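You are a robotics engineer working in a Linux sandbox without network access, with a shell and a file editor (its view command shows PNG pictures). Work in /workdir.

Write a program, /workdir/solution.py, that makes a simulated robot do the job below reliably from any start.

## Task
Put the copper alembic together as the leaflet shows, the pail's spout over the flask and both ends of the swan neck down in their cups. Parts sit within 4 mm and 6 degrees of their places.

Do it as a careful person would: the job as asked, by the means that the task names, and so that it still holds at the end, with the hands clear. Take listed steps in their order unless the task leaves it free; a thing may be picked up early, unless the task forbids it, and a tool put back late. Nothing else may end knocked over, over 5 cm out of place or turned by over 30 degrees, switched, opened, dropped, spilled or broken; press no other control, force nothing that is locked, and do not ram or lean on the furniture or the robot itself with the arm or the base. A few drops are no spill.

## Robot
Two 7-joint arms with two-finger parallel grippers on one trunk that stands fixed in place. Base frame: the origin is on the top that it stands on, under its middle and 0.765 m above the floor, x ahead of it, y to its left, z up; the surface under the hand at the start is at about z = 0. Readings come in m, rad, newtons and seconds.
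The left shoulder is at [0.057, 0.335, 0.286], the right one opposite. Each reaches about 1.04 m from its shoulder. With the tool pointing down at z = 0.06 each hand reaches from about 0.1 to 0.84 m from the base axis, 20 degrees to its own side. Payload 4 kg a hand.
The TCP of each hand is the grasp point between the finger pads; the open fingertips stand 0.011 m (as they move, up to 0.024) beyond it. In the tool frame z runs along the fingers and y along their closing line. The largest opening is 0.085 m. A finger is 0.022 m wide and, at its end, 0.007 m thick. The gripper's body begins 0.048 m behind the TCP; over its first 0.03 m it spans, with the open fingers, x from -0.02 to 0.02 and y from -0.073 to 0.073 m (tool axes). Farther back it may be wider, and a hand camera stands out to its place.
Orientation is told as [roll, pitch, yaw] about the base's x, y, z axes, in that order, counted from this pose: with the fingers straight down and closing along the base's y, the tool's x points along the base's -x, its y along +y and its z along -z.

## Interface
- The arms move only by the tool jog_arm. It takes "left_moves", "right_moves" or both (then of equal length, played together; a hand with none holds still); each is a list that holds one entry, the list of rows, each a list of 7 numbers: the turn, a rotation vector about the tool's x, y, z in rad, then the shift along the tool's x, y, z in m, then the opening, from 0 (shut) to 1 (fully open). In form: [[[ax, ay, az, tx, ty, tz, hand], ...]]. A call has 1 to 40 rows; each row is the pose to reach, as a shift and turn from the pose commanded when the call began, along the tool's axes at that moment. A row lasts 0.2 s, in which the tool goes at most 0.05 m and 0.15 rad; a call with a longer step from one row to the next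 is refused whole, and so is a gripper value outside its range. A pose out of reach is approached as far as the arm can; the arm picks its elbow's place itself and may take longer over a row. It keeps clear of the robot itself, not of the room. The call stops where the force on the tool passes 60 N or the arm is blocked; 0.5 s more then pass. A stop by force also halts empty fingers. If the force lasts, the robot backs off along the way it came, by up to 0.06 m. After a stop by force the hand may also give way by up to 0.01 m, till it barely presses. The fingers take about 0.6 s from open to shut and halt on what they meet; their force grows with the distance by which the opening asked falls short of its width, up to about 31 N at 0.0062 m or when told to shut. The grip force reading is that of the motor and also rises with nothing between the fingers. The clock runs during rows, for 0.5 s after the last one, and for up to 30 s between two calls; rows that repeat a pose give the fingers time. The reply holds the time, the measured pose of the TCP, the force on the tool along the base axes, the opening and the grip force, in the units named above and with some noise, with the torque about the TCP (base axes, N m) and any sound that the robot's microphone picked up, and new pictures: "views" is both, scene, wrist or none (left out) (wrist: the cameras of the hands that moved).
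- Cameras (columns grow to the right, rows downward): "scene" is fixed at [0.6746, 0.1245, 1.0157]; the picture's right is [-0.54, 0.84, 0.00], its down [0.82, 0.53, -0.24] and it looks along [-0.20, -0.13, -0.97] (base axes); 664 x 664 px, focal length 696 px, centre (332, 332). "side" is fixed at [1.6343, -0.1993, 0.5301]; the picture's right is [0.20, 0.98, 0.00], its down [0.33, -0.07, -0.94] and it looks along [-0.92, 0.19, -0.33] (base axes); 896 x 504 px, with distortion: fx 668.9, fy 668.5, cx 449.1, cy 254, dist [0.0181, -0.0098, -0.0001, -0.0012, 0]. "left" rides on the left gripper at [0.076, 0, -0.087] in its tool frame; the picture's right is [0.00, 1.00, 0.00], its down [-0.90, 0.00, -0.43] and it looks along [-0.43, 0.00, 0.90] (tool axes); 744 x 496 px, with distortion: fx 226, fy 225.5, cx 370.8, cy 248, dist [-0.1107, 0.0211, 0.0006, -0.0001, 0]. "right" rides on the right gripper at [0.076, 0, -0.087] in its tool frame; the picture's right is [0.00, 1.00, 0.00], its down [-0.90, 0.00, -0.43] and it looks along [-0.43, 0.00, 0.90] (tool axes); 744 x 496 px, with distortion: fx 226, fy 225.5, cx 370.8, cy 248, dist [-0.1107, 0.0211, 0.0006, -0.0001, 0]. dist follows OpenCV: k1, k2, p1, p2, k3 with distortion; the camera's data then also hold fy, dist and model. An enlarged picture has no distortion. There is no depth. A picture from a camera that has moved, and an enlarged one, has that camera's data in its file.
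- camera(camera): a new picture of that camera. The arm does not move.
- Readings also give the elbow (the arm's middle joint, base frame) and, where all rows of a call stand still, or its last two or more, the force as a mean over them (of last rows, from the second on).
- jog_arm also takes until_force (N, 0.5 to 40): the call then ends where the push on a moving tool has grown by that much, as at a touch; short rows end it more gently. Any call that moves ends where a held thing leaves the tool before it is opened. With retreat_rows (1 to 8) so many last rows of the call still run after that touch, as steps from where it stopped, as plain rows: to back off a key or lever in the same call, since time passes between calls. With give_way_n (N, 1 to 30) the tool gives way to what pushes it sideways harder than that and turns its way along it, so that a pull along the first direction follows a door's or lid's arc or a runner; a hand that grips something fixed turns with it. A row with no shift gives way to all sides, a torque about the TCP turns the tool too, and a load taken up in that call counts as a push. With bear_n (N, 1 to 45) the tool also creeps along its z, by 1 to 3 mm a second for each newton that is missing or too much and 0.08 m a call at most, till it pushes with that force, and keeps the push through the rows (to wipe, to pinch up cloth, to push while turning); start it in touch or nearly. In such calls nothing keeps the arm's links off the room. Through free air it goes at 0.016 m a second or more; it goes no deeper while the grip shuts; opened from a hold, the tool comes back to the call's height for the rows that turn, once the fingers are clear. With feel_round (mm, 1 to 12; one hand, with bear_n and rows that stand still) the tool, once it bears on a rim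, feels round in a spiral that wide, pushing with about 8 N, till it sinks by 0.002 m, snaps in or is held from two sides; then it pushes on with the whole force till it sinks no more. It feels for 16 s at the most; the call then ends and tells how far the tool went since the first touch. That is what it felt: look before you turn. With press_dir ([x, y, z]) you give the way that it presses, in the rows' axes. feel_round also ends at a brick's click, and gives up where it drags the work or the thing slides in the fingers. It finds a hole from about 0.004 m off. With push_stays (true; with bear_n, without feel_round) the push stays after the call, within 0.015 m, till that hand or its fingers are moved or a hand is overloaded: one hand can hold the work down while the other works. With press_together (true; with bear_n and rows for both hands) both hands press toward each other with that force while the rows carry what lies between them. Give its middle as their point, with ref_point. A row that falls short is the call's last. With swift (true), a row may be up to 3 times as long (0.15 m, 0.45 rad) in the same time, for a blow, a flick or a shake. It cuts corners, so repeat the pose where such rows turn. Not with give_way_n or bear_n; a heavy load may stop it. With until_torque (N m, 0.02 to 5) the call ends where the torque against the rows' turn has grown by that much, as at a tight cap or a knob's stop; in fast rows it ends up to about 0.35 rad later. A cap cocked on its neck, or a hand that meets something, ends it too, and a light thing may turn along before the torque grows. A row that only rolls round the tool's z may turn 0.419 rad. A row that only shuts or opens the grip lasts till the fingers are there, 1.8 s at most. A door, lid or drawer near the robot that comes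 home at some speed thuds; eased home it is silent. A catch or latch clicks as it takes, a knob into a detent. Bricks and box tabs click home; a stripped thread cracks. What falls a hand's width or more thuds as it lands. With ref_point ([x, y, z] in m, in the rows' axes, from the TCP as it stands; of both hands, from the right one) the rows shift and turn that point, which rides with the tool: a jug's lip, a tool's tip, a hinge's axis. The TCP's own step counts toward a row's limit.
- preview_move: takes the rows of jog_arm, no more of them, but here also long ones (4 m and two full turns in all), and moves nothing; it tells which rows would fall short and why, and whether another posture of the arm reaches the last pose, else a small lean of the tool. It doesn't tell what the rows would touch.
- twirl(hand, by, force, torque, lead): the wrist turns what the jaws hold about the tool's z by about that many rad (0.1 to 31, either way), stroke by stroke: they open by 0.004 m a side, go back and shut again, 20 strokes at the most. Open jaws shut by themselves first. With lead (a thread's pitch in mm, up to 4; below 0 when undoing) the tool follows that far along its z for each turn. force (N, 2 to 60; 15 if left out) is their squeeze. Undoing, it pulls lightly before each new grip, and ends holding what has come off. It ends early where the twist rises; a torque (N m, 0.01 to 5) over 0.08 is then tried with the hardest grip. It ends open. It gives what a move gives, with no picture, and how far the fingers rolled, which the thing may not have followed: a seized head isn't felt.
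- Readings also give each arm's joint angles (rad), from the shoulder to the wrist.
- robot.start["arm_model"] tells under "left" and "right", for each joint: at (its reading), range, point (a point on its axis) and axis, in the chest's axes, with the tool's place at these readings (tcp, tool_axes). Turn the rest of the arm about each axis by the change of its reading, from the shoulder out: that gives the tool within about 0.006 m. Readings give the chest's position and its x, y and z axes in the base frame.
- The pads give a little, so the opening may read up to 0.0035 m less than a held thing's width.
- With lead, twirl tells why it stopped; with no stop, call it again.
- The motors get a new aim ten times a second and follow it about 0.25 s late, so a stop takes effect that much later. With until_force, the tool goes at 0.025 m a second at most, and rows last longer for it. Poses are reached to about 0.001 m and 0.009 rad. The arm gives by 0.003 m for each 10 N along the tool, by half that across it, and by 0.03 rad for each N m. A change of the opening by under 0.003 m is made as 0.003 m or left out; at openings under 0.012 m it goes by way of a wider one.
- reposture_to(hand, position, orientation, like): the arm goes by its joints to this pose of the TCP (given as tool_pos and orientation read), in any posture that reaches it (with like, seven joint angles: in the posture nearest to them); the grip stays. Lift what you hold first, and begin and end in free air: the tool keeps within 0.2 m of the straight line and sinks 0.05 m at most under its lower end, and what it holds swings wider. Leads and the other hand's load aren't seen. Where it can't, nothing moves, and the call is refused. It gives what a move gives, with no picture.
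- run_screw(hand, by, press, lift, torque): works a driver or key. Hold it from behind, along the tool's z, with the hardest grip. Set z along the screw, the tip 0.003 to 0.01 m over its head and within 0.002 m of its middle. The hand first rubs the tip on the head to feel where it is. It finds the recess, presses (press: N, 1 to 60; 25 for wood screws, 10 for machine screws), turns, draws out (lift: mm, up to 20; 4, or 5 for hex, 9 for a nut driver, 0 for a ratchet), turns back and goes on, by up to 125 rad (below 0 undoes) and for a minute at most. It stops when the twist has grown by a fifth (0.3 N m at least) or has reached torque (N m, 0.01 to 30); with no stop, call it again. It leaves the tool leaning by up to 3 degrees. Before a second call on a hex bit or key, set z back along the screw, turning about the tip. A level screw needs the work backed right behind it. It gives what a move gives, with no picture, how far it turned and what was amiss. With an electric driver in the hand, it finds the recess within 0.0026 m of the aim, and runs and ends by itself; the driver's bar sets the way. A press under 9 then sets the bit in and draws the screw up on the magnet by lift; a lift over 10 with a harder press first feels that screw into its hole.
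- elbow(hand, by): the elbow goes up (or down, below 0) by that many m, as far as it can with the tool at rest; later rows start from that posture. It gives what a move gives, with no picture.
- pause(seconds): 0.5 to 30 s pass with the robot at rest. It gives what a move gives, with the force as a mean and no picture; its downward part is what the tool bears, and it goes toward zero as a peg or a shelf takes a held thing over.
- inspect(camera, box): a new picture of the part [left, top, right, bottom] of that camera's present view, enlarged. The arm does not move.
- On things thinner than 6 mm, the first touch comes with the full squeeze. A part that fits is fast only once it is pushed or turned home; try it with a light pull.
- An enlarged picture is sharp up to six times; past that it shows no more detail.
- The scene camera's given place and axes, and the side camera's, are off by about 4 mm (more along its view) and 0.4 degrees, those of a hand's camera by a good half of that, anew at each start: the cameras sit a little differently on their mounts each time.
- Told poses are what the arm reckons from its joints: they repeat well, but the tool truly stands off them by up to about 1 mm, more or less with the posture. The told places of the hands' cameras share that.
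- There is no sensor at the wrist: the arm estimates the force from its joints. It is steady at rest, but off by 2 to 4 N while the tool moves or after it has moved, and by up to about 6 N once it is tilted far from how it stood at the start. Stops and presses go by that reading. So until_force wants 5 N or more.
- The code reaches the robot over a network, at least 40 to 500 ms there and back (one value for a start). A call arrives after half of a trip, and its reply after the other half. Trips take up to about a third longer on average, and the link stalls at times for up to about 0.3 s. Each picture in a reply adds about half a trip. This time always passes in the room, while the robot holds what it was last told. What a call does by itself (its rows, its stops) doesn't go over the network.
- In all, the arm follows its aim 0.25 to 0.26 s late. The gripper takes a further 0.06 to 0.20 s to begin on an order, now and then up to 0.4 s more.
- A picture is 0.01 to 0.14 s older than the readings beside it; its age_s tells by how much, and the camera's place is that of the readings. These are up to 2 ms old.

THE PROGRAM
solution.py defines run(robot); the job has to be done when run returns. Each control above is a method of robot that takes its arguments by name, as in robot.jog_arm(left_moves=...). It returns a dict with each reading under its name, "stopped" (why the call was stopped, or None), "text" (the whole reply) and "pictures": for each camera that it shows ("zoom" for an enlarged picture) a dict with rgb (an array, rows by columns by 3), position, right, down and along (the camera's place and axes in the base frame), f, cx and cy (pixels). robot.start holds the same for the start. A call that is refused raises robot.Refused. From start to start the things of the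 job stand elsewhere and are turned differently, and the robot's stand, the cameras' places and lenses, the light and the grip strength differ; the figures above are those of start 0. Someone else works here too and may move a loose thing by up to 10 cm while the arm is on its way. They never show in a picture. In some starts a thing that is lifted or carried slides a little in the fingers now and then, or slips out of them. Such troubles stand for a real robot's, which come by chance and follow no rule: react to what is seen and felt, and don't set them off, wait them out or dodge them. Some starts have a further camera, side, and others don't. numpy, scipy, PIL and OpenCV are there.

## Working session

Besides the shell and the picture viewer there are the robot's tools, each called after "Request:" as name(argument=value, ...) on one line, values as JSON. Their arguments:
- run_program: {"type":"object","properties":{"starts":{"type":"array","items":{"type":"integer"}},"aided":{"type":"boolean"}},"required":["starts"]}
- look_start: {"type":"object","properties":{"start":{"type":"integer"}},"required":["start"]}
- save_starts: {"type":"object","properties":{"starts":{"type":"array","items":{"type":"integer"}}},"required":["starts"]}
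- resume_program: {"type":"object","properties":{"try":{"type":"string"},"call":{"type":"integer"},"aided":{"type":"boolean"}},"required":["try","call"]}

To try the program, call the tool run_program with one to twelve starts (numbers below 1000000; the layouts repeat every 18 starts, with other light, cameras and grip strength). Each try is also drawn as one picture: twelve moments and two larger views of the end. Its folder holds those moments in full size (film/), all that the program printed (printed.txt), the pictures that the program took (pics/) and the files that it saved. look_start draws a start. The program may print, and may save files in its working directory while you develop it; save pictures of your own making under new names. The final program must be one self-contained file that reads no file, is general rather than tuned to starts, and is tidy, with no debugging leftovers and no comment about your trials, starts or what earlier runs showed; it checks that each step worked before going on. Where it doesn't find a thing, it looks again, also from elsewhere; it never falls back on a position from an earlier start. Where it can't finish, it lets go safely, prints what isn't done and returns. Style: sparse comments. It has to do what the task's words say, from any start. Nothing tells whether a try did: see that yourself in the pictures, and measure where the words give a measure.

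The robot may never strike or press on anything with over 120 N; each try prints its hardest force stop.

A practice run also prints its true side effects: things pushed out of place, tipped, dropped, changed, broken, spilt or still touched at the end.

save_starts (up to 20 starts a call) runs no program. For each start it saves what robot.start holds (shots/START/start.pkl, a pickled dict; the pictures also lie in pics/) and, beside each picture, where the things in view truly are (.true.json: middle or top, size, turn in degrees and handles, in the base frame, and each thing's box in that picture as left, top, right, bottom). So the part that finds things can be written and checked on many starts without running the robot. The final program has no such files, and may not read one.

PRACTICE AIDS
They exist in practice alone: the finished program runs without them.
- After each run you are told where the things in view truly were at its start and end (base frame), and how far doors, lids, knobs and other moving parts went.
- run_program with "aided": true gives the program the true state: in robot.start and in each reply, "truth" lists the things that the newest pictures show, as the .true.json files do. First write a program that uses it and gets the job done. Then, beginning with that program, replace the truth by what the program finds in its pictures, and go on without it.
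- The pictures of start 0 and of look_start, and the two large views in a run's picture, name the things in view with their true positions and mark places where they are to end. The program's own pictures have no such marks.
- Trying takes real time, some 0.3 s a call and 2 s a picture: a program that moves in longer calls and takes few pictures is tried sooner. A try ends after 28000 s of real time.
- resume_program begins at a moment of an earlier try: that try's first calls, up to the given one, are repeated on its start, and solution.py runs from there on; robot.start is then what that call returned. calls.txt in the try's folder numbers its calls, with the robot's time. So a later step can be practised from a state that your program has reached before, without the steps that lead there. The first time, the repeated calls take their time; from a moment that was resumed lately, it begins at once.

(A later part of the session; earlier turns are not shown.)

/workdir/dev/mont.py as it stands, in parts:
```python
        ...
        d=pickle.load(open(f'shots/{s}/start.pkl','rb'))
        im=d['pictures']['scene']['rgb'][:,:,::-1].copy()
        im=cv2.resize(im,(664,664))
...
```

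View /workdir/view/m0.png

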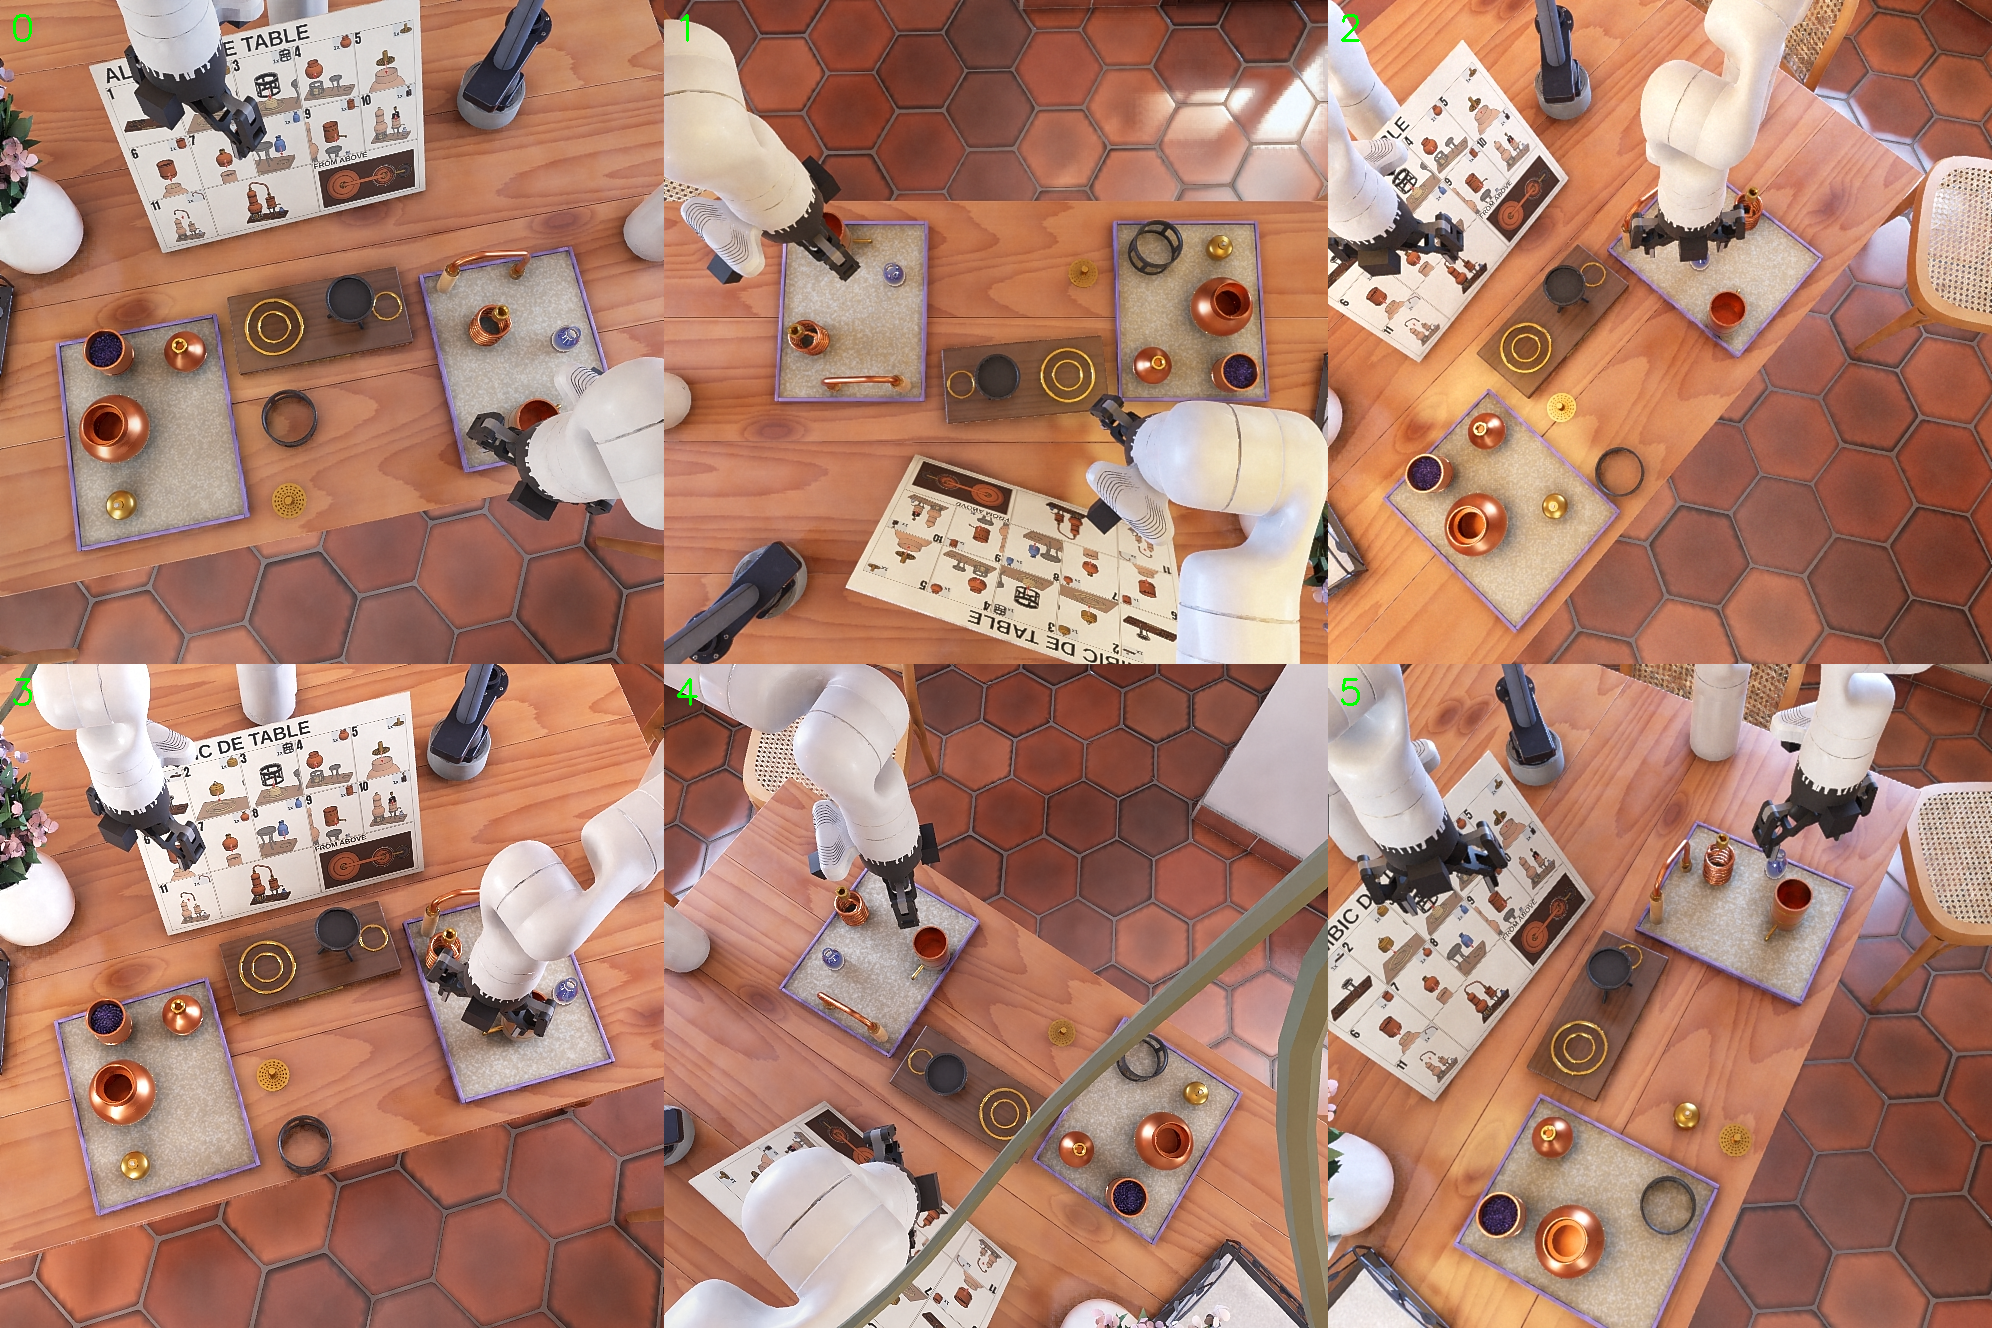

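View /workdir/view/m1.png

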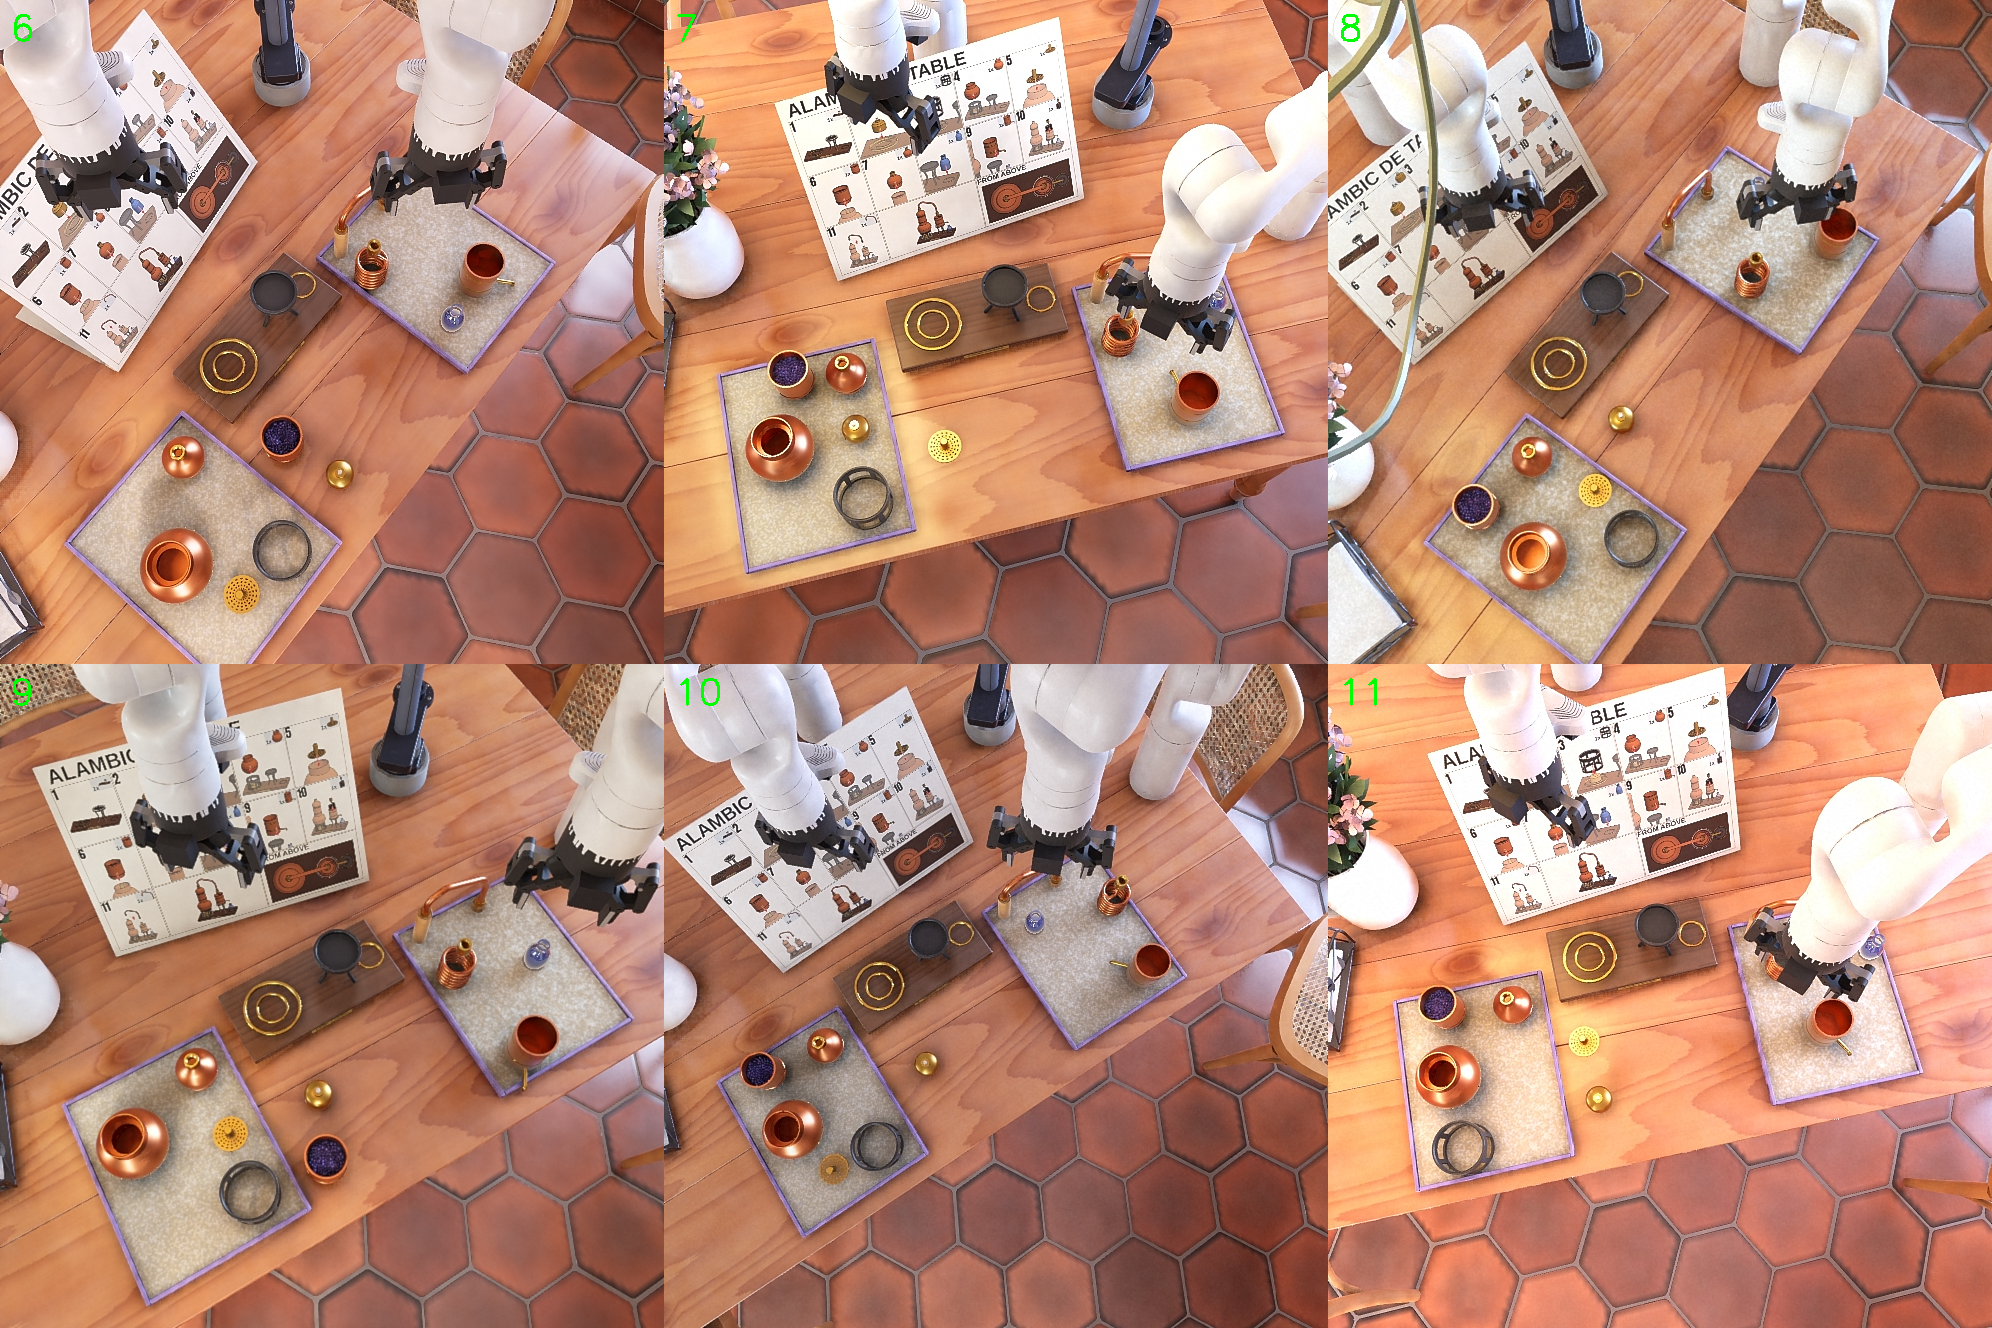

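View /workdir/view/m2.png

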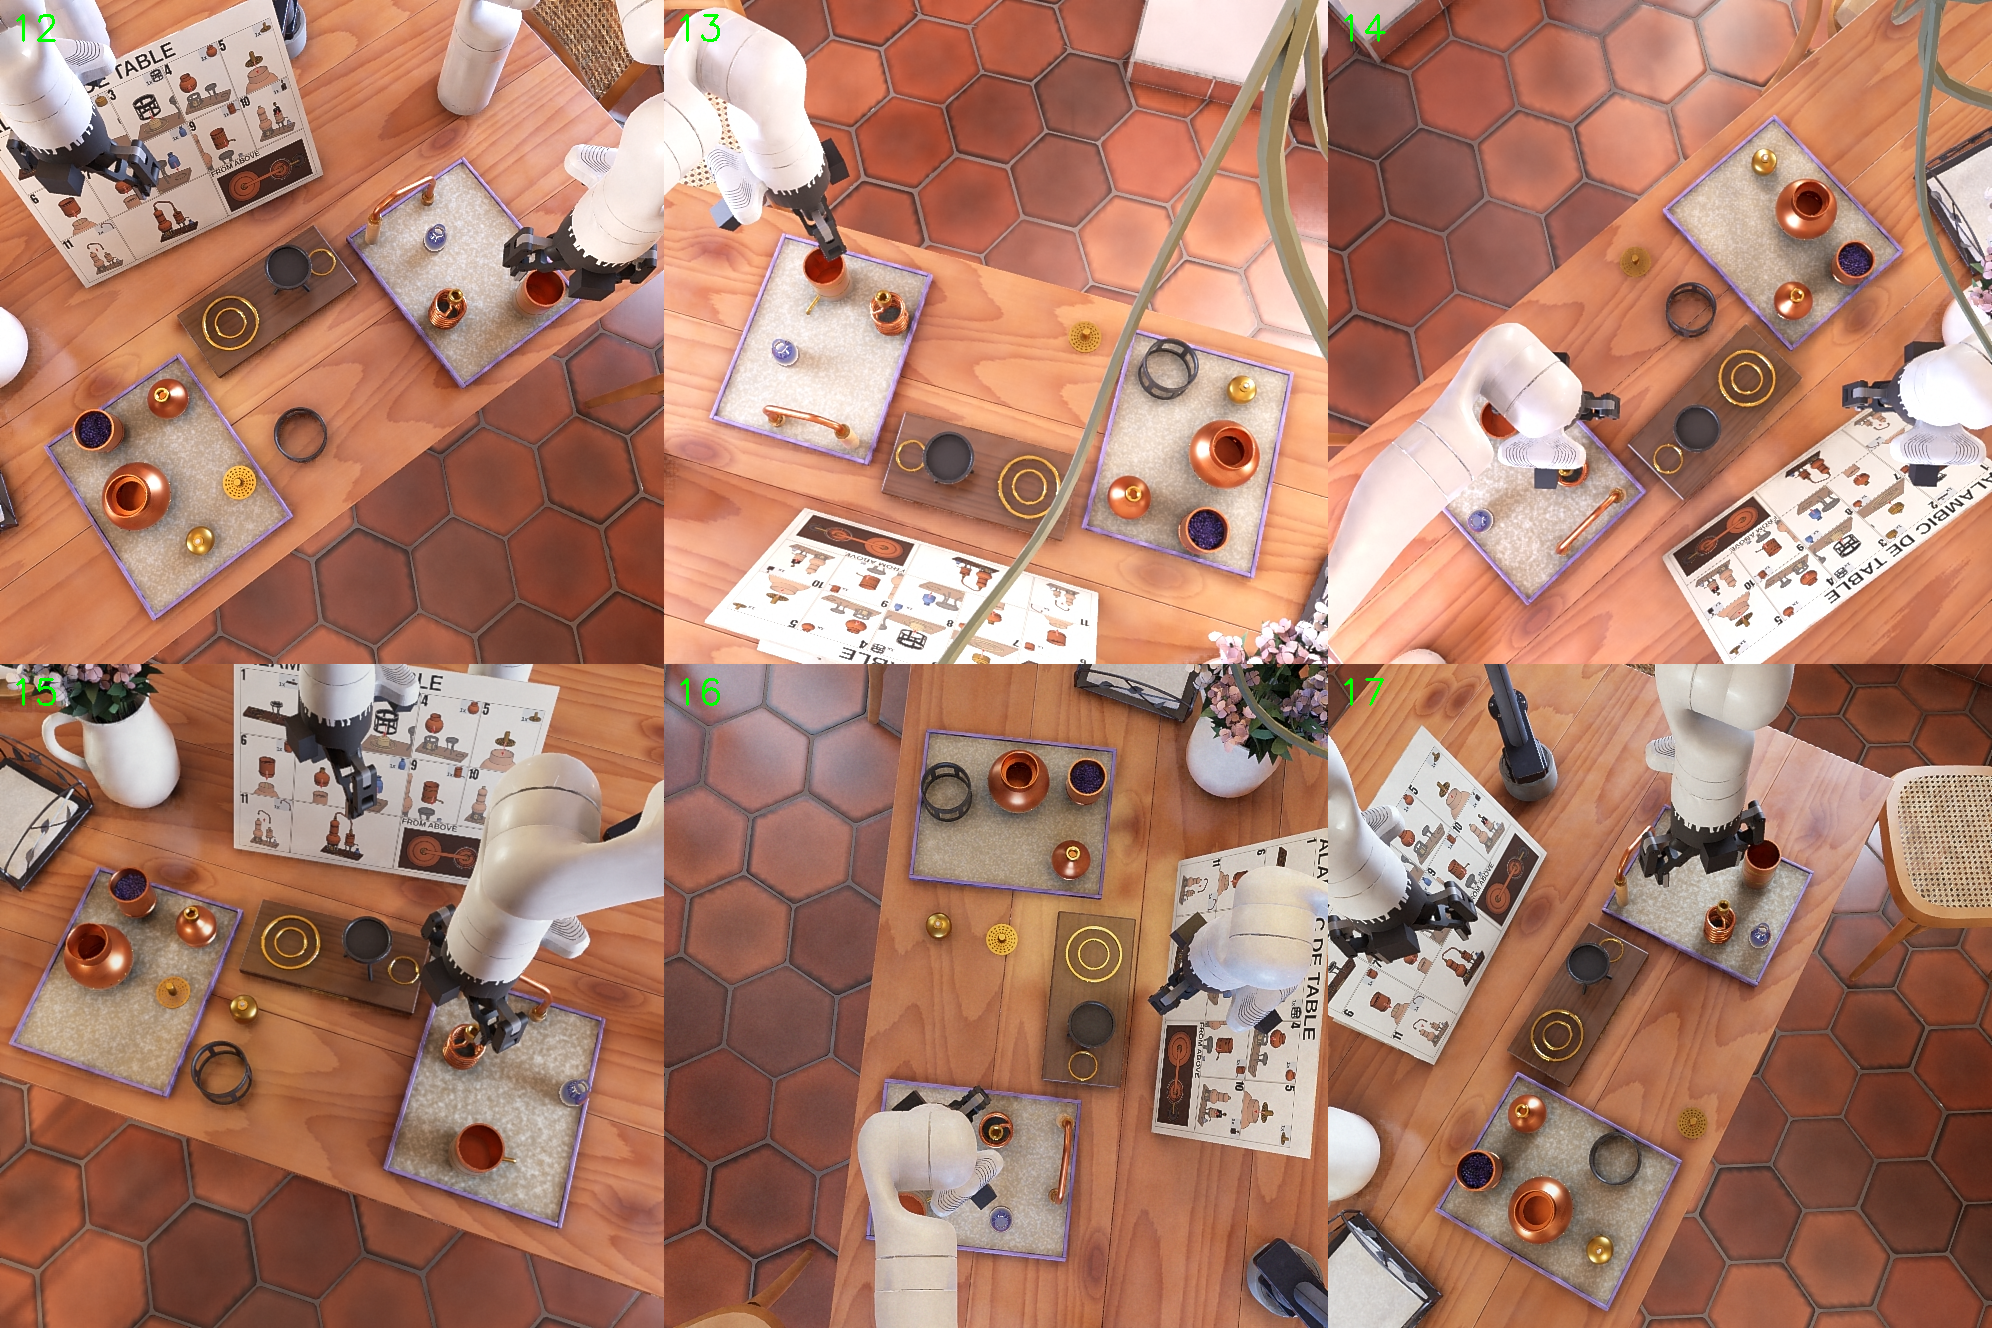

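```bash
cd /workdir; cat > dev/tab.py <<'E'
import pickle,cv2,numpy as np,json,collections
A=collections.defaultdict(dict)
for s in range(18):
    d=pickle.load(open(f'shots/{s}/start.pkl','rb'))
    for c in d['pictures']:
        for t in json.load(open(f'shots/{s}/pics/000_{c}.true.json'))['things']: A[t['name']][s]=t
for n in sorted(A):
    print(n, {tuple(t['size']) for t in A[n].values()})
    print('  ',' | '.join(f"{s}:{t['centre'][0]:.3f},{t['centre'][1]:.3f},{t['foot_top_z'][0]:.3f},{t['yaw']:.0f}" for s,t in A[n].items()))
E
python3 dev/tab.py
cat > solution.py <<'E'
import numpy as np, pickle, json
from scipy.spatial.transform import Rotation as Rot
R0=np.diag([-1.,1,-1])
def run(robot):
    st=robot.start
    print(json.dumps(st.get('truth'))[:3000])
    r=robot.reposture_to(hand='right',position=[0.35,-0.55,0.6],orientation=[0,0,0])
    print(r['text'])
    r=robot.reposture_to(hand='left',position=[0.35,0.55,0.45],orientation=[0,0,0])
    r=robot.camera(camera='scene')
    print(r['text'], r.keys())
    for b in ([85,0,265,150],[245,0,425,150],[100,110,280,260],[250,110,430,260],[220,250,420,390],[410,230,550,370],[480,300,620,440],[70,320,210,470],[240,380,340,530]):
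        r=robot.inspect(camera='scene',box=b)
        print(r['text'],{k:(v if k!='rgb' else v.shape) for k,v in r['pictures']['zoom'].items()})
    for b in ([200,130,420,330],[270,290,420,430],[350,230,530,380],[450,200,610,310]):
        r=robot.inspect(camera='side',box=b)
E
```

```text
alembic leaflet {(0.42, 0.193, 0.265)}
   0:0.279,-0.218,0.000,137 | 1:0.292,-0.255,0.000,117 | 2:0.271,-0.212,0.000,140 | 3:0.296,-0.170,0.000,134 | 4:0.337,-0.220,0.000,130 | 5:0.358,-0.210,0.000,127 | 6:0.282,-0.253,0.000,146 | 7:0.302,-0.173,0.000,141 | 8:0.306,-0.209,0.000,125 | 9:0.264,-0.227,0.000,123 | 10:0.344,-0.194,0.000,138 | 11:0.323,-0.094,0.000,141 | 12:0.291,-0.113,0.000,125 | 14:0.305,-0.239,0.000,128 | 15:0.310,-0.254,0.000,142 | 16:0.359,-0.210,0.000,133 | 17:0.258,-0.225,0.000,139
alembic part tray {(0.24, 0.3, 0.013), (0.24, 0.3, 0.086)}
   0:0.344,0.249,0.000,134 | 1:0.760,-0.183,0.000,134 | 2:0.740,-0.142,0.000,133 | 3:0.733,-0.140,0.000,135 | 4:0.413,0.244,0.000,137 | 5:0.414,0.249,0.000,134 | 6:0.379,0.213,0.000,134 | 7:0.379,0.284,0.000,134 | 8:0.405,0.248,0.000,134 | 9:0.725,-0.148,0.000,134 | 10:0.796,-0.135,0.000,134 | 11:0.769,-0.035,0.000,134 | 12:0.379,0.355,0.000,134 | 13:0.379,0.355,0.000,134 | 14:0.366,0.203,0.000,136 | 15:0.760,-0.183,0.000,134 | 16:0.414,0.249,0.000,134 | 17:0.725,-0.148,0.000,134
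alembic stand {(0.26, 0.12, 0.098)}
   0:0.459,-0.029,0.000,134 | 1:0.490,-0.068,0.000,139 | 2:0.440,-0.042,0.000,135 | 3:0.440,-0.040,0.000,135 | 4:0.526,-0.036,0.000,137 | 5:0.511,-0.040,0.000,135 | 6:0.475,-0.075,0.000,135 | 7:0.471,-0.008,0.000,135 | 8:0.503,-0.052,0.000,131 | 9:0.440,-0.040,0.000,135 | 10:0.511,-0.040,0.000,135 | 11:0.472,0.052,0.000,135 | 12:0.473,0.058,0.000,133 | 13:0.486,0.072,0.000,135 | 14:0.472,-0.087,0.000,138 | 15:0.482,-0.069,0.000,137 | 16:0.499,-0.049,0.000,134 | 17:0.453,-0.036,0.000,132
blue glass flask {(0.036, 0.036, 0.056)}
   0:0.292,0.291,0.008,-31 | 1:0.465,0.202,0.008,-150 | 2:0.358,0.218,0.008,154 | 3:0.310,0.329,0.008,115 | 4:0.330,0.246,0.008,29 | 5:0.364,0.323,0.008,-104 | 6:0.487,0.220,0.008,-60 | 7:0.274,0.296,0.008,-77 | 8:0.317,0.256,0.008,-29 | 9:0.309,0.281,0.008,11 | 10:0.397,0.158,0.008,-2 | 11:0.270,0.382,0.008,-98 | 12:0.342,0.305,0.008,96 | 13:0.325,0.366,0.008,-166 | 14:0.294,0.254,0.008,17 | 15:0.294,0.264,0.008,-99 | 16:0.334,0.264,0.008,110 | 17:0.444,0.286,0.008,-1
brass sieve {(0.048, 0.048, 0.029)}
   0:0.702,0.076,0.000,-84 | 1:0.686,-0.016,0.000,9 | 2:0.591,-0.039,0.000,126 | 3:0.627,0.000,0.000,14 | 4:0.705,0.037,0.000,-88 | 5:0.767,0.089,0.000,171 | 6:0.843,-0.126,0.008,-133 | 7:0.669,0.056,0.000,93 | 8:0.748,-0.078,0.008,55 | 9:0.680,-0.094,0.008,134 | 10:0.873,-0.094,0.008,-38 | 11:0.638,0.069,0.000,102 | 12:0.753,0.060,0.008,-2 | 13:0.719,0.175,0.000,-87 | 14:0.701,0.046,0.000,-105 | 15:0.715,-0.129,0.008,134 | 16:0.656,-0.007,0.000,-57 | 17:0.700,0.077,0.000,13
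cooling coil {(0.051, 0.051, 0.105)}
   0:0.338,0.187,0.008,111 | 1:0.299,0.223,0.008,-85 | 2:0.283,0.308,0.008,-32 | 3:0.346,0.141,0.008,45 | 4:0.378,0.331,0.008,-59 | 5:0.335,0.228,0.008,-149 | 6:0.394,0.107,0.008,42 | 7:0.398,0.199,0.008,134 | 8:0.466,0.216,0.008,137 | 9:0.363,0.164,0.008,134 | 10:0.329,0.286,0.008,-68 | 11:0.369,0.274,0.008,87 | 12:0.458,0.333,0.008,-51 | 13:0.483,0.339,0.008,145 | 14:0.375,0.124,0.008,-70 | 15:0.395,0.142,0.008,-36 | 16:0.440,0.185,0.008,-137 | 17:0.406,0.226,0.008,-40
cooling pail {(0.09, 0.058, 0.075)}
   0:0.418,0.312,0.008,152 | 1:0.449,0.303,0.008,-45 | 2:0.454,0.257,0.008,147 | 3:0.394,0.279,0.008,-45 | 4:0.495,0.212,0.008,-141 | 5:0.459,0.293,0.008,-57 | 6:0.425,0.286,0.008,76 | 7:0.429,0.323,0.008,-128 | 8:0.405,0.359,0.008,178 | 9:0.476,0.288,0.008,8 | 10:0.444,0.345,0.008,-96 | 11:0.428,0.394,0.008,75 | 12:0.406,0.475,0.008,138 | 13:0.419,0.427,0.008,-155 | 14:0.437,0.240,0.008,111 | 15:0.446,0.278,0.008,143 | 16:0.429,0.345,0.008,-107 | 17:0.316,0.341,0.008,131
copper boiler {(0.095, 0.095, 0.088)}
   0:0.750,-0.179,0.008,134 | 1:0.786,-0.214,0.008,134 | 2:0.765,-0.173,0.008,133 | 3:0.759,-0.170,0.008,135 | 4:0.821,-0.179,0.008,134 | 5:0.821,-0.179,0.008,134 | 6:0.798,-0.204,0.008,136 | 7:0.797,-0.134,0.008,135 | 8:0.830,-0.176,0.008,134 | 9:0.729,-0.210,0.008,122 | 10:0.821,-0.166,0.008,134 | 11:0.795,-0.065,0.008,134 | 12:0.790,-0.077,0.008,134 | 13:0.786,-0.073,0.008,134 | 14:0.786,-0.214,0.008,134 | 15:0.786,-0.214,0.008,134 | 16:0.821,-0.179,0.008,134 | 17:0.750,-0.179,0.008,134
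flower bunch {(0.321, 0.229, 0.497)}
   0:0.570,-0.456,0.006,45 | 1:0.606,-0.491,0.006,45 | 2:0.570,-0.456,0.006,45 | 3:0.570,-0.456,0.006,45 | 4:0.641,-0.456,0.006,45 | 5:0.641,-0.456,0.006,45 | 6:0.606,-0.491,0.006,45 | 7:0.606,-0.421,0.006,45 | 8:0.641,-0.456,0.006,45 | 9:0.570,-0.456,0.006,45 | 10:0.641,-0.456,0.006,45 | 11:0.606,-0.350,0.006,45 | 12:0.606,-0.350,0.006,45 | 13:0.606,-0.350,0.006,45 | 14:0.606,-0.491,0.006,45 | 15:0.606,-0.491,0.006,45 | 16:0.641,-0.456,0.006,45 | 17:0.570,-0.456,0.006,45
flower jug {(0.179, 0.133, 0.201)}
   0:0.598,-0.458,0.000,-5 | 1:0.633,-0.493,0.000,-5 | 2:0.598,-0.458,0.000,-5 | 3:0.598,-0.458,0.000,-5 | 5:0.668,-0.458,0.000,-5 | 6:0.633,-0.493,0.000,-5 | 7:0.633,-0.423,0.000,-5 | 8:0.668,-0.458,0.000,-5 | 9:0.598,-0.458,0.000,-5 | 10:0.668,-0.458,0.000,-5 | 11:0.633,-0.352,0.000,-5 | 12:0.633,-0.352,0.000,-5 | 13:0.633,-0.352,0.000,-5 | 14:0.633,-0.493,0.000,-5 | 15:0.633,-0.493,0.000,-5 | 16:0.668,-0.458,0.000,-5 | 17:0.598,-0.458,0.000,-5
iron brazier ring {(0.076, 0.076, 0.058)}
   0:0.607,0.017,0.000,-163 | 1:0.787,-0.074,0.008,134 | 2:0.707,0.053,0.000,-149 | 3:0.700,0.096,0.000,-83 | 4:0.823,-0.039,0.008,134 | 5:0.823,-0.039,0.008,134 | 6:0.795,-0.064,0.008,136 | 7:0.796,0.006,0.008,135 | 8:0.831,-0.036,0.008,134 | 9:0.752,-0.039,0.008,134 | 10:0.822,-0.026,0.008,134 | 11:0.868,0.015,0.008,153 | 12:0.674,0.140,0.000,-69 | 13:0.787,0.067,0.008,134 | 14:0.622,-0.043,0.000,-67 | 15:0.703,0.018,0.000,-150 | 16:0.880,-0.085,0.008,-124 | 17:0.716,-0.053,0.008,-25
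lavender column {(0.057, 0.057, 0.06)}
   0:0.668,-0.251,0.008,134 | 1:0.720,-0.298,0.008,71 | 2:0.682,-0.244,0.008,133 | 3:0.679,-0.244,0.008,135 | 4:0.739,-0.251,0.008,134 | 5:0.759,-0.257,0.008,64 | 6:0.644,-0.052,0.000,-54 | 7:0.699,-0.185,0.008,48 | 8:0.748,-0.248,0.008,134 | 9:0.685,0.046,0.000,78 | 10:0.740,-0.238,0.008,134 | 11:0.713,-0.138,0.008,134 | 12:0.708,-0.149,0.008,134 | 13:0.703,-0.145,0.008,134 | 14:0.703,-0.286,0.008,134 | 15:0.703,-0.286,0.008,134 | 16:0.754,-0.257,0.008,67 | 17:0.668,-0.251,0.008,134
onion helmet {(0.06, 0.06, 0.068)}
   0:0.608,-0.163,0.008,134 | 1:0.643,-0.199,0.008,134 | 2:0.623,-0.156,0.008,133 | 3:0.616,-0.159,0.008,135 | 4:0.678,-0.163,0.008,134 | 5:0.678,-0.163,0.008,134 | 6:0.655,-0.193,0.008,136 | 7:0.654,-0.121,0.008,135 | 8:0.687,-0.161,0.008,134 | 9:0.608,-0.163,0.008,134 | 10:0.679,-0.151,0.008,134 | 11:0.652,-0.051,0.008,134 | 12:0.648,-0.061,0.008,134 | 13:0.643,-0.057,0.008,134 | 14:0.643,-0.199,0.008,134 | 15:0.643,-0.199,0.008,134 | 16:0.678,-0.163,0.008,134 | 17:0.608,-0.163,0.008,134
spirit burner {(0.04, 0.04, 0.039)}
   0:0.832,-0.115,0.008,134 | 1:0.867,-0.150,0.008,134 | 2:0.749,-0.055,0.008,-175 | 3:0.839,-0.104,0.008,135 | 4:0.902,-0.115,0.008,134 | 5:0.711,0.032,0.000,54 | 6:0.699,0.023,0.000,150 | 7:0.716,-0.064,0.008,-44 | 8:0.649,-0.023,0.000,142 | 9:0.597,0.011,0.000,145 | 10:0.675,0.020,0.000,-97 | 11:0.703,0.141,0.000,-158 | 12:0.840,0.019,0.008,-102 | 13:0.867,-0.009,0.008,134 | 14:0.867,-0.150,0.008,134 | 15:0.636,-0.057,0.000,82 | 16:0.733,0.055,0.000,-178 | 17:0.832,-0.115,0.008,134
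swan neck {(0.128, 0.016, 0.125)}
   0:0.274,0.141,0.012,134 | 1:0.310,0.105,0.012,134 | 2:0.276,0.139,0.012,134 | 3:0.274,0.141,0.012,134 | 4:0.349,0.132,0.012,137 | 5:0.345,0.141,0.012,134 | 6:0.310,0.105,0.012,134 | 7:0.310,0.176,0.012,134 | 8:0.336,0.139,0.012,134 | 9:0.274,0.141,0.012,134 | 10:0.345,0.141,0.012,134 | 11:0.310,0.247,0.012,134 | 12:0.310,0.247,0.012,134 | 13:0.310,0.247,0.012,134 | 14:0.300,0.092,0.012,136 | 15:0.310,0.105,0.012,134 | 16:0.345,0.141,0.012,134 | 17:0.261,0.128,0.012,134
teapot {(0.271, 0.15, 0.125)}
   13:0.715,-0.685,0.012,41
teapot lid {(0.092, 0.092, 0.048)}
   13:0.711,-0.690,0.122,45
```

Request:
run_program(starts=[0], aided=true)

```text
start 0: the program crashed; ended at 0 s after 1 calls; force stops 0; side effects: none; picture: runs/002_start0/film.png
truly, at the start (base frame, m): alembic stand middle [0.459, -0.029, 0.049], turned 134.0 degrees; spirit burner middle [0.832, -0.115, 0.028], turned 134.0 degrees; onion helmet middle [0.608, -0.163, 0.042], turned 134.0 degrees; iron brazier ring middle [0.607, 0.017, 0.029], turned -163.0 degrees; lavender column middle [0.668, -0.251, 0.038], turned 134.0 degrees; copper boiler middle [0.75, -0.179, 0.052], turned 134.0 degrees; swan neck middle [0.274, 0.141, 0.075], turned 134.0 degrees; brass sieve middle [0.702, 0.076, 0.015], turned -84.0 degrees; cooling coil middle [0.338, 0.187, 0.061], turned 111.0 degrees; cooling pail middle [0.418, 0.312, 0.046], turned 152.0 degrees; blue glass flask middle [0.292, 0.291, 0.036], turned -31.0 degrees; alembic leaflet middle [0.279, -0.218, 0.133], turned 137.0 degrees; flower bunch middle [0.57, -0.456, 0.254], turned 45.0 degrees; alembic part tray middle [0.344, 0.249, 0.043], turned 134.0 degrees; flower jug middle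 [0.598, -0.458, 0.101], turned -5.0 degrees
truly, at the end (base frame, m): alembic stand middle [0.459, -0.029, 0.049], turned 134.0 degrees; spirit burner middle [0.832, -0.115, 0.028], turned 134.0 degrees; onion helmet middle [0.608, -0.163, 0.042], turned 134.0 degrees; iron brazier ring middle [0.607, 0.017, 0.029], turned -163.0 degrees; lavender column middle [0.668, -0.251, 0.038], turned 134.0 degrees; copper boiler middle [0.75, -0.179, 0.052], turned 134.0 degrees; swan neck middle [0.274, 0.141, 0.075], turned 134.0 degrees; brass sieve middle [0.702, 0.076, 0.015], turned -84.0 degrees; cooling coil middle [0.338, 0.187, 0.061], turned 111.0 degrees; cooling pail middle [0.418, 0.312, 0.046], turned 152.0 degrees; blue glass flask middle [0.292, 0.291, 0.036], turned -31.0 degrees; alembic leaflet middle [0.279, -0.218, 0.133], turned 137.0 degrees; flower bunch middle [0.57, -0.456, 0.254], turned 45.0 degrees; alembic part tray middle [0.344, 0.249, 0.043], turned 134.0 degrees; flower jug middle [0.598, -0.458, 0.101], turned -5.0 degrees
 [0.608, -0.163, 0.042], "size": [0.06, 0.06, 0.068], "yaw": 134.0, "tilt": 0, "foot_top_z": [0.008, 0.076]}, {"name": "iron brazier ring", "centre": [0.607, 0.017, 0.029], "size": [0.076, 0.076, 0.058], "yaw": -163.0, "tilt": 0, "foot_top_z": [0.0, 0.058]}, {"name": "lavender column", "centre": [0.668, -0.251, 0.038], "size": [0.057, 0.057, 0.06], "yaw": 134.0, "tilt": 0, "foot_top_z": [0.008, 0.068]}, {"name": "copper boiler", "centre": [0.75, -0.179, 0.052], "size": [0.095, 0.095, 0.088], "yaw": 134.0, "tilt": 0, "foot_top_z": [0.008, 0.096]}, {"name": "swan neck", "centre": [0.274, 0.141, 0.075], "size": [0.128, 0.016, 0.125], "yaw": 134.0, "tilt": 0, "foot_top_z": [0.012, 0.137]}, {"name": "brass sieve", "centre":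 [0.702, 0.076, 0.015], "size": [0.048, 0.048, 0.029], "yaw": -84.0, "tilt": 0, "foot_top_z": [0.0, 0.029]}, {"name": "cooling coil", "centre": [0.338, 0.187, 0.061], "size": [0.051, 0.051, 0.105], "yaw": 111.0, "tilt": 0, "foot_top_z": [0.008, 0.113]}, {"name": "cooling pail", "centre": [0.418, 0.312, 0.046], "size": [0.09, 0.058, 0.075], "yaw": 152.0, "tilt": 0, "foot_top_z": [0.008, 0.083]}, {"name": "blue glass flask", "centre": [0.292, 0.291, 0.036], "size": [0.036, 0.036, 0.056], "yaw": -31.0, "tilt": 0, "foot_top_z": [0.008, 0.064]}, {"name": "alembic leaflet", "centre": [0.279, -0.218, 0.133], "size": [0.42, 0.193, 0.265], "yaw": 137.0, "tilt": 0, "foot_top_z": [0.0, 0.265]}, {"name": "flower bunch", "centre": [0.57, -0.456, 0.254], "size": [0.321, 0.229, 0.497], "yaw": 45.0, "tilt": 0, "foot_top_z": [0.006, 0.503]}, {"name": "alembic part tray", "centre": [0.344, 0.249, 0.043], "size": [0.24, 0.3, 0.086], "yaw": 134.0, "tilt": 0, "foot_top_z": [0.0, 0.086]}, {"name": "flower jug", "centre": [0.598, -0.458, 0.101], "size": [0.179, 0.133, 0.201], "yaw": -5.0, "tilt": 0, "foot_top_z": [0.0, 0.201], "handles": [[0.674, -0.465, 0.14]]}]
Traceback (most recent call last):
  File "solution.py", line 7, in run
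    r=robot.reposture_to(hand='right',position=[0.35,-0.55,0.6],orientation=[0,0,0])
Refused: it found no way there; nothing moved
```

```bash
cd /workdir; cat > solution.py <<'E'
import numpy as np, pickle, json
from scipy.spatial.transform import Rotation as Rot
R0=np.diag([-1.,1,-1])
def pose(r,h):
    return np.array(r[h+'_tool_pos']),Rot.from_euler('xyz',r[h+'_orientation']).as_matrix()@R0
def rows(r,h,p,R,g=1.0,n=None):
    p0,Ra=pose(r,h)
    d=Ra.T@(np.array(p)-p0); w=Rot.from_matrix(Ra.T@R).as_rotvec()
    n=n or int(max(np.linalg.norm(d)/0.04,np.linalg.norm(w)/0.13))+1
    return [[ [*(w*k/n).tolist(),*(d*k/n).tolist(),g] for k in range(1,n+1)]]
def run(robot):
    r=robot.start
    r=robot.jog_arm(right_moves=rows(r,'right',[0.3,-0.3,0.62],R0,n=12),left_moves=rows(r,'left',[0.35,0.55,0.4],R0,n=12),views='none')
    print(r['text'])
    r=robot.jog_arm(right_moves=rows(r,'right',[0.2,-0.62,0.62],R0),views='none')
    r=robot.camera(camera='scene')
    print(r['text'], r.keys())
    for b in ([85,0,265,150],[245,0,425,150],[100,110,280,260],[250,110,430,260],[220,250,420,390],[410,230,550,370],[480,300,620,440],[70,320,210,470],[240,380,340,530]):
        r=robot.inspect(camera='scene',box=b)
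        print(r['text'],{k:(v if k!='rgb' else v.shape) for k,v in r['pictures']['zoom'].items()})
    for b in ([200,130,420,330],[270,290,420,430],[350,230,530,380],[450,200,610,310]):
        r=robot.inspect(camera='side',box=b)
E
```

```text
(no output)
```

Request:
run_program(starts=[0])

```text
start 0: the program ran to its end; ended at 8 s after 16 calls; force stops 0; side effects: none; picture: runs/003_start0/film.png
truly, at the start (base frame, m): alembic stand middle [0.459, -0.029, 0.049], turned 134.0 degrees; spirit burner middle [0.832, -0.115, 0.028], turned 134.0 degrees; onion helmet middle [0.608, -0.163, 0.042], turned 134.0 degrees; iron brazier ring middle [0.607, 0.017, 0.029], turned -163.0 degrees; lavender column middle [0.668, -0.251, 0.038], turned 134.0 degrees; copper boiler middle [0.75, -0.179, 0.052], turned 134.0 degrees; swan neck middle [0.274, 0.141, 0.075], turned 134.0 degrees; brass sieve middle [0.702, 0.076, 0.015], turned -84.0 degrees; cooling coil middle [0.338, 0.187, 0.061], turned 111.0 degrees; cooling pail middle [0.418, 0.312, 0.046], turned 152.0 degrees; blue glass flask middle [0.292, 0.291, 0.036], turned -31.0 degrees; alembic leaflet middle [0.279, -0.218, 0.133], turned 137.0 degrees; flower bunch middle [0.57, -0.456, 0.254], turned 45.0 degrees; alembic part tray middle [0.344, 0.249, 0.043], turned 134.0 degrees; flower jug middle [0.598, -0.458, 0.101], turned -5.0 degrees
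truly, at the end (base frame, m): alembic stand middle [0.459, -0.029, 0.049], turned 134.0 degrees; spirit burner middle [0.832, -0.115, 0.028], turned 134.0 degrees; onion helmet middle [0.608, -0.163, 0.042], turned 134.0 degrees; iron brazier ring middle [0.607, 0.017, 0.029], turned -163.0 degrees; lavender column middle [0.668, -0.251, 0.038], turned 134.0 degrees; copper boiler middle [0.75, -0.179, 0.052], turned 134.0 degrees; swan neck middle [0.274, 0.141, 0.075], turned 134.0 degrees; brass sieve middle [0.702, 0.076, 0.015], turned -84.0 degrees; cooling coil middle [0.338, 0.187, 0.061], turned 111.0 degrees; cooling pail middle [0.418, 0.312, 0.046], turned 152.0 degrees; blue glass flask middle [0.292, 0.291, 0.036], turned -31.0 degrees; flower bunch middle [0.57, -0.456, 0.254], turned 45.0 degrees; alembic part tray middle [0.344, 0.249, 0.043], turned 134.0 degrees
2568.1, 'cx': 911.2, 'cy': 1224.7, 'age_s': 0.043, 'rgb': (664, 664, 3)}
3.69 times; it has an f, cx and cy of its own {'position': array([0.6746, 0.1245, 1.0157]), 'right': array([-0.5414,  0.8408,  0.    ]), 'down': array([ 0.816 ,  0.5254, -0.2411]), 'along': array([-0.2027, -0.1306, -0.9705]), 'f': 2568.1, 'cx': 320.9, 'cy': 1224.7, 'age_s': 0.04, 'rgb': (664, 664, 3)}
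3.69 times; it has an f, cx and cy of its own {'position': array([0.6746, 0.1245, 1.0157]), 'right': array([-0.5414,  0.8408,  0.    ]), 'down': array([ 0.816 ,  0.5254, -0.2411]), 'along': array([-0.2027, -0.1306, -0.9705]), 'f': 2568.1, 'cx': 855.8, 'cy': 874.3, 'age_s': 0.037, 'rgb': (664, 664, 3)}
3.69 times; it has an f, cx and cy of its own {'position': array([0.6746, 0.1245, 1.0157]), 'right': array([-0.5414,  0.8408,  0.    ]), 'down': array([ 0.816 ,  0.5254, -0.2411]), 'along': array([-0.2027, -0.1306, -0.9705]), 'f': 2568.1, 'cx': 302.5, 'cy': 874.3, 'age_s': 0.048, 'rgb': (664, 664, 3)}
3.32 times; it has an f, cx and cy of its own {'position': array([0.6746, 0.1245, 1.0157]), 'right': array([-0.5414,  0.8408,  0.    ]), 'down': array([ 0.816 ,  0.5254, -0.2411]), 'along': array([-0.2027, -0.1306, -0.9705]), 'f': 2311.3, 'cx': 371.8, 'cy': 371.8, 'age_s': 0.045, 'rgb': (664, 664, 3)}
4.74 times; it has an f, cx and cy of its own {'position': array([0.6746, 0.1245, 1.0157]), 'right': array([-0.5414,  0.8408,  0.    ]), 'down': array([ 0.816 ,  0.5254, -0.2411]), 'along': array([-0.2027, -0.1306, -0.9705]), 'f': 3301.8, 'cx': -369.9, 'cy': 483.8, 'age_s': 0.042, 'rgb': (664, 664, 3)}
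4.74 times; it has an f, cx and cy of its own {'position': array([0.6746, 0.1245, 1.0157]), 'right': array([-0.5414,  0.8408,  0.    ]), 'down': array([ 0.816 ,  0.5254, -0.2411]), 'along': array([-0.2027, -0.1306, -0.9705]), 'f': 3301.8, 'cx': -701.9, 'cy': 151.8, 'age_s': 0.039, 'rgb': (664, 664, 3)}
4.43 times; it has an f, cx and cy of its own {'position': array([0.6746, 0.1245, 1.0157]), 'right': array([-0.5414,  0.8408,  0.    ]), 'down': array([ 0.816 ,  0.5254, -0.2411]), 'along': array([-0.2027, -0.1306, -0.9705]), 'f': 3081.7, 'cx': 1181.9, 'cy': 53.1, 'age_s': 0.036, 'rgb': (664, 664, 3)}
4.43 times; it has an f, cx and cy of its own {'position': array([0.6746, 0.1245, 1.0157]), 'right': array([-0.5414,  0.8408,  0.    ]), 'down': array([ 0.816 ,  0.5254, -0.2411]), 'along': array([-0.2027, -0.1306, -0.9705]), 'f': 3081.7, 'cx': 517.9, 'cy': -212.5, 'age_s': 0.023, 'rgb': (664, 664, 3)}
```

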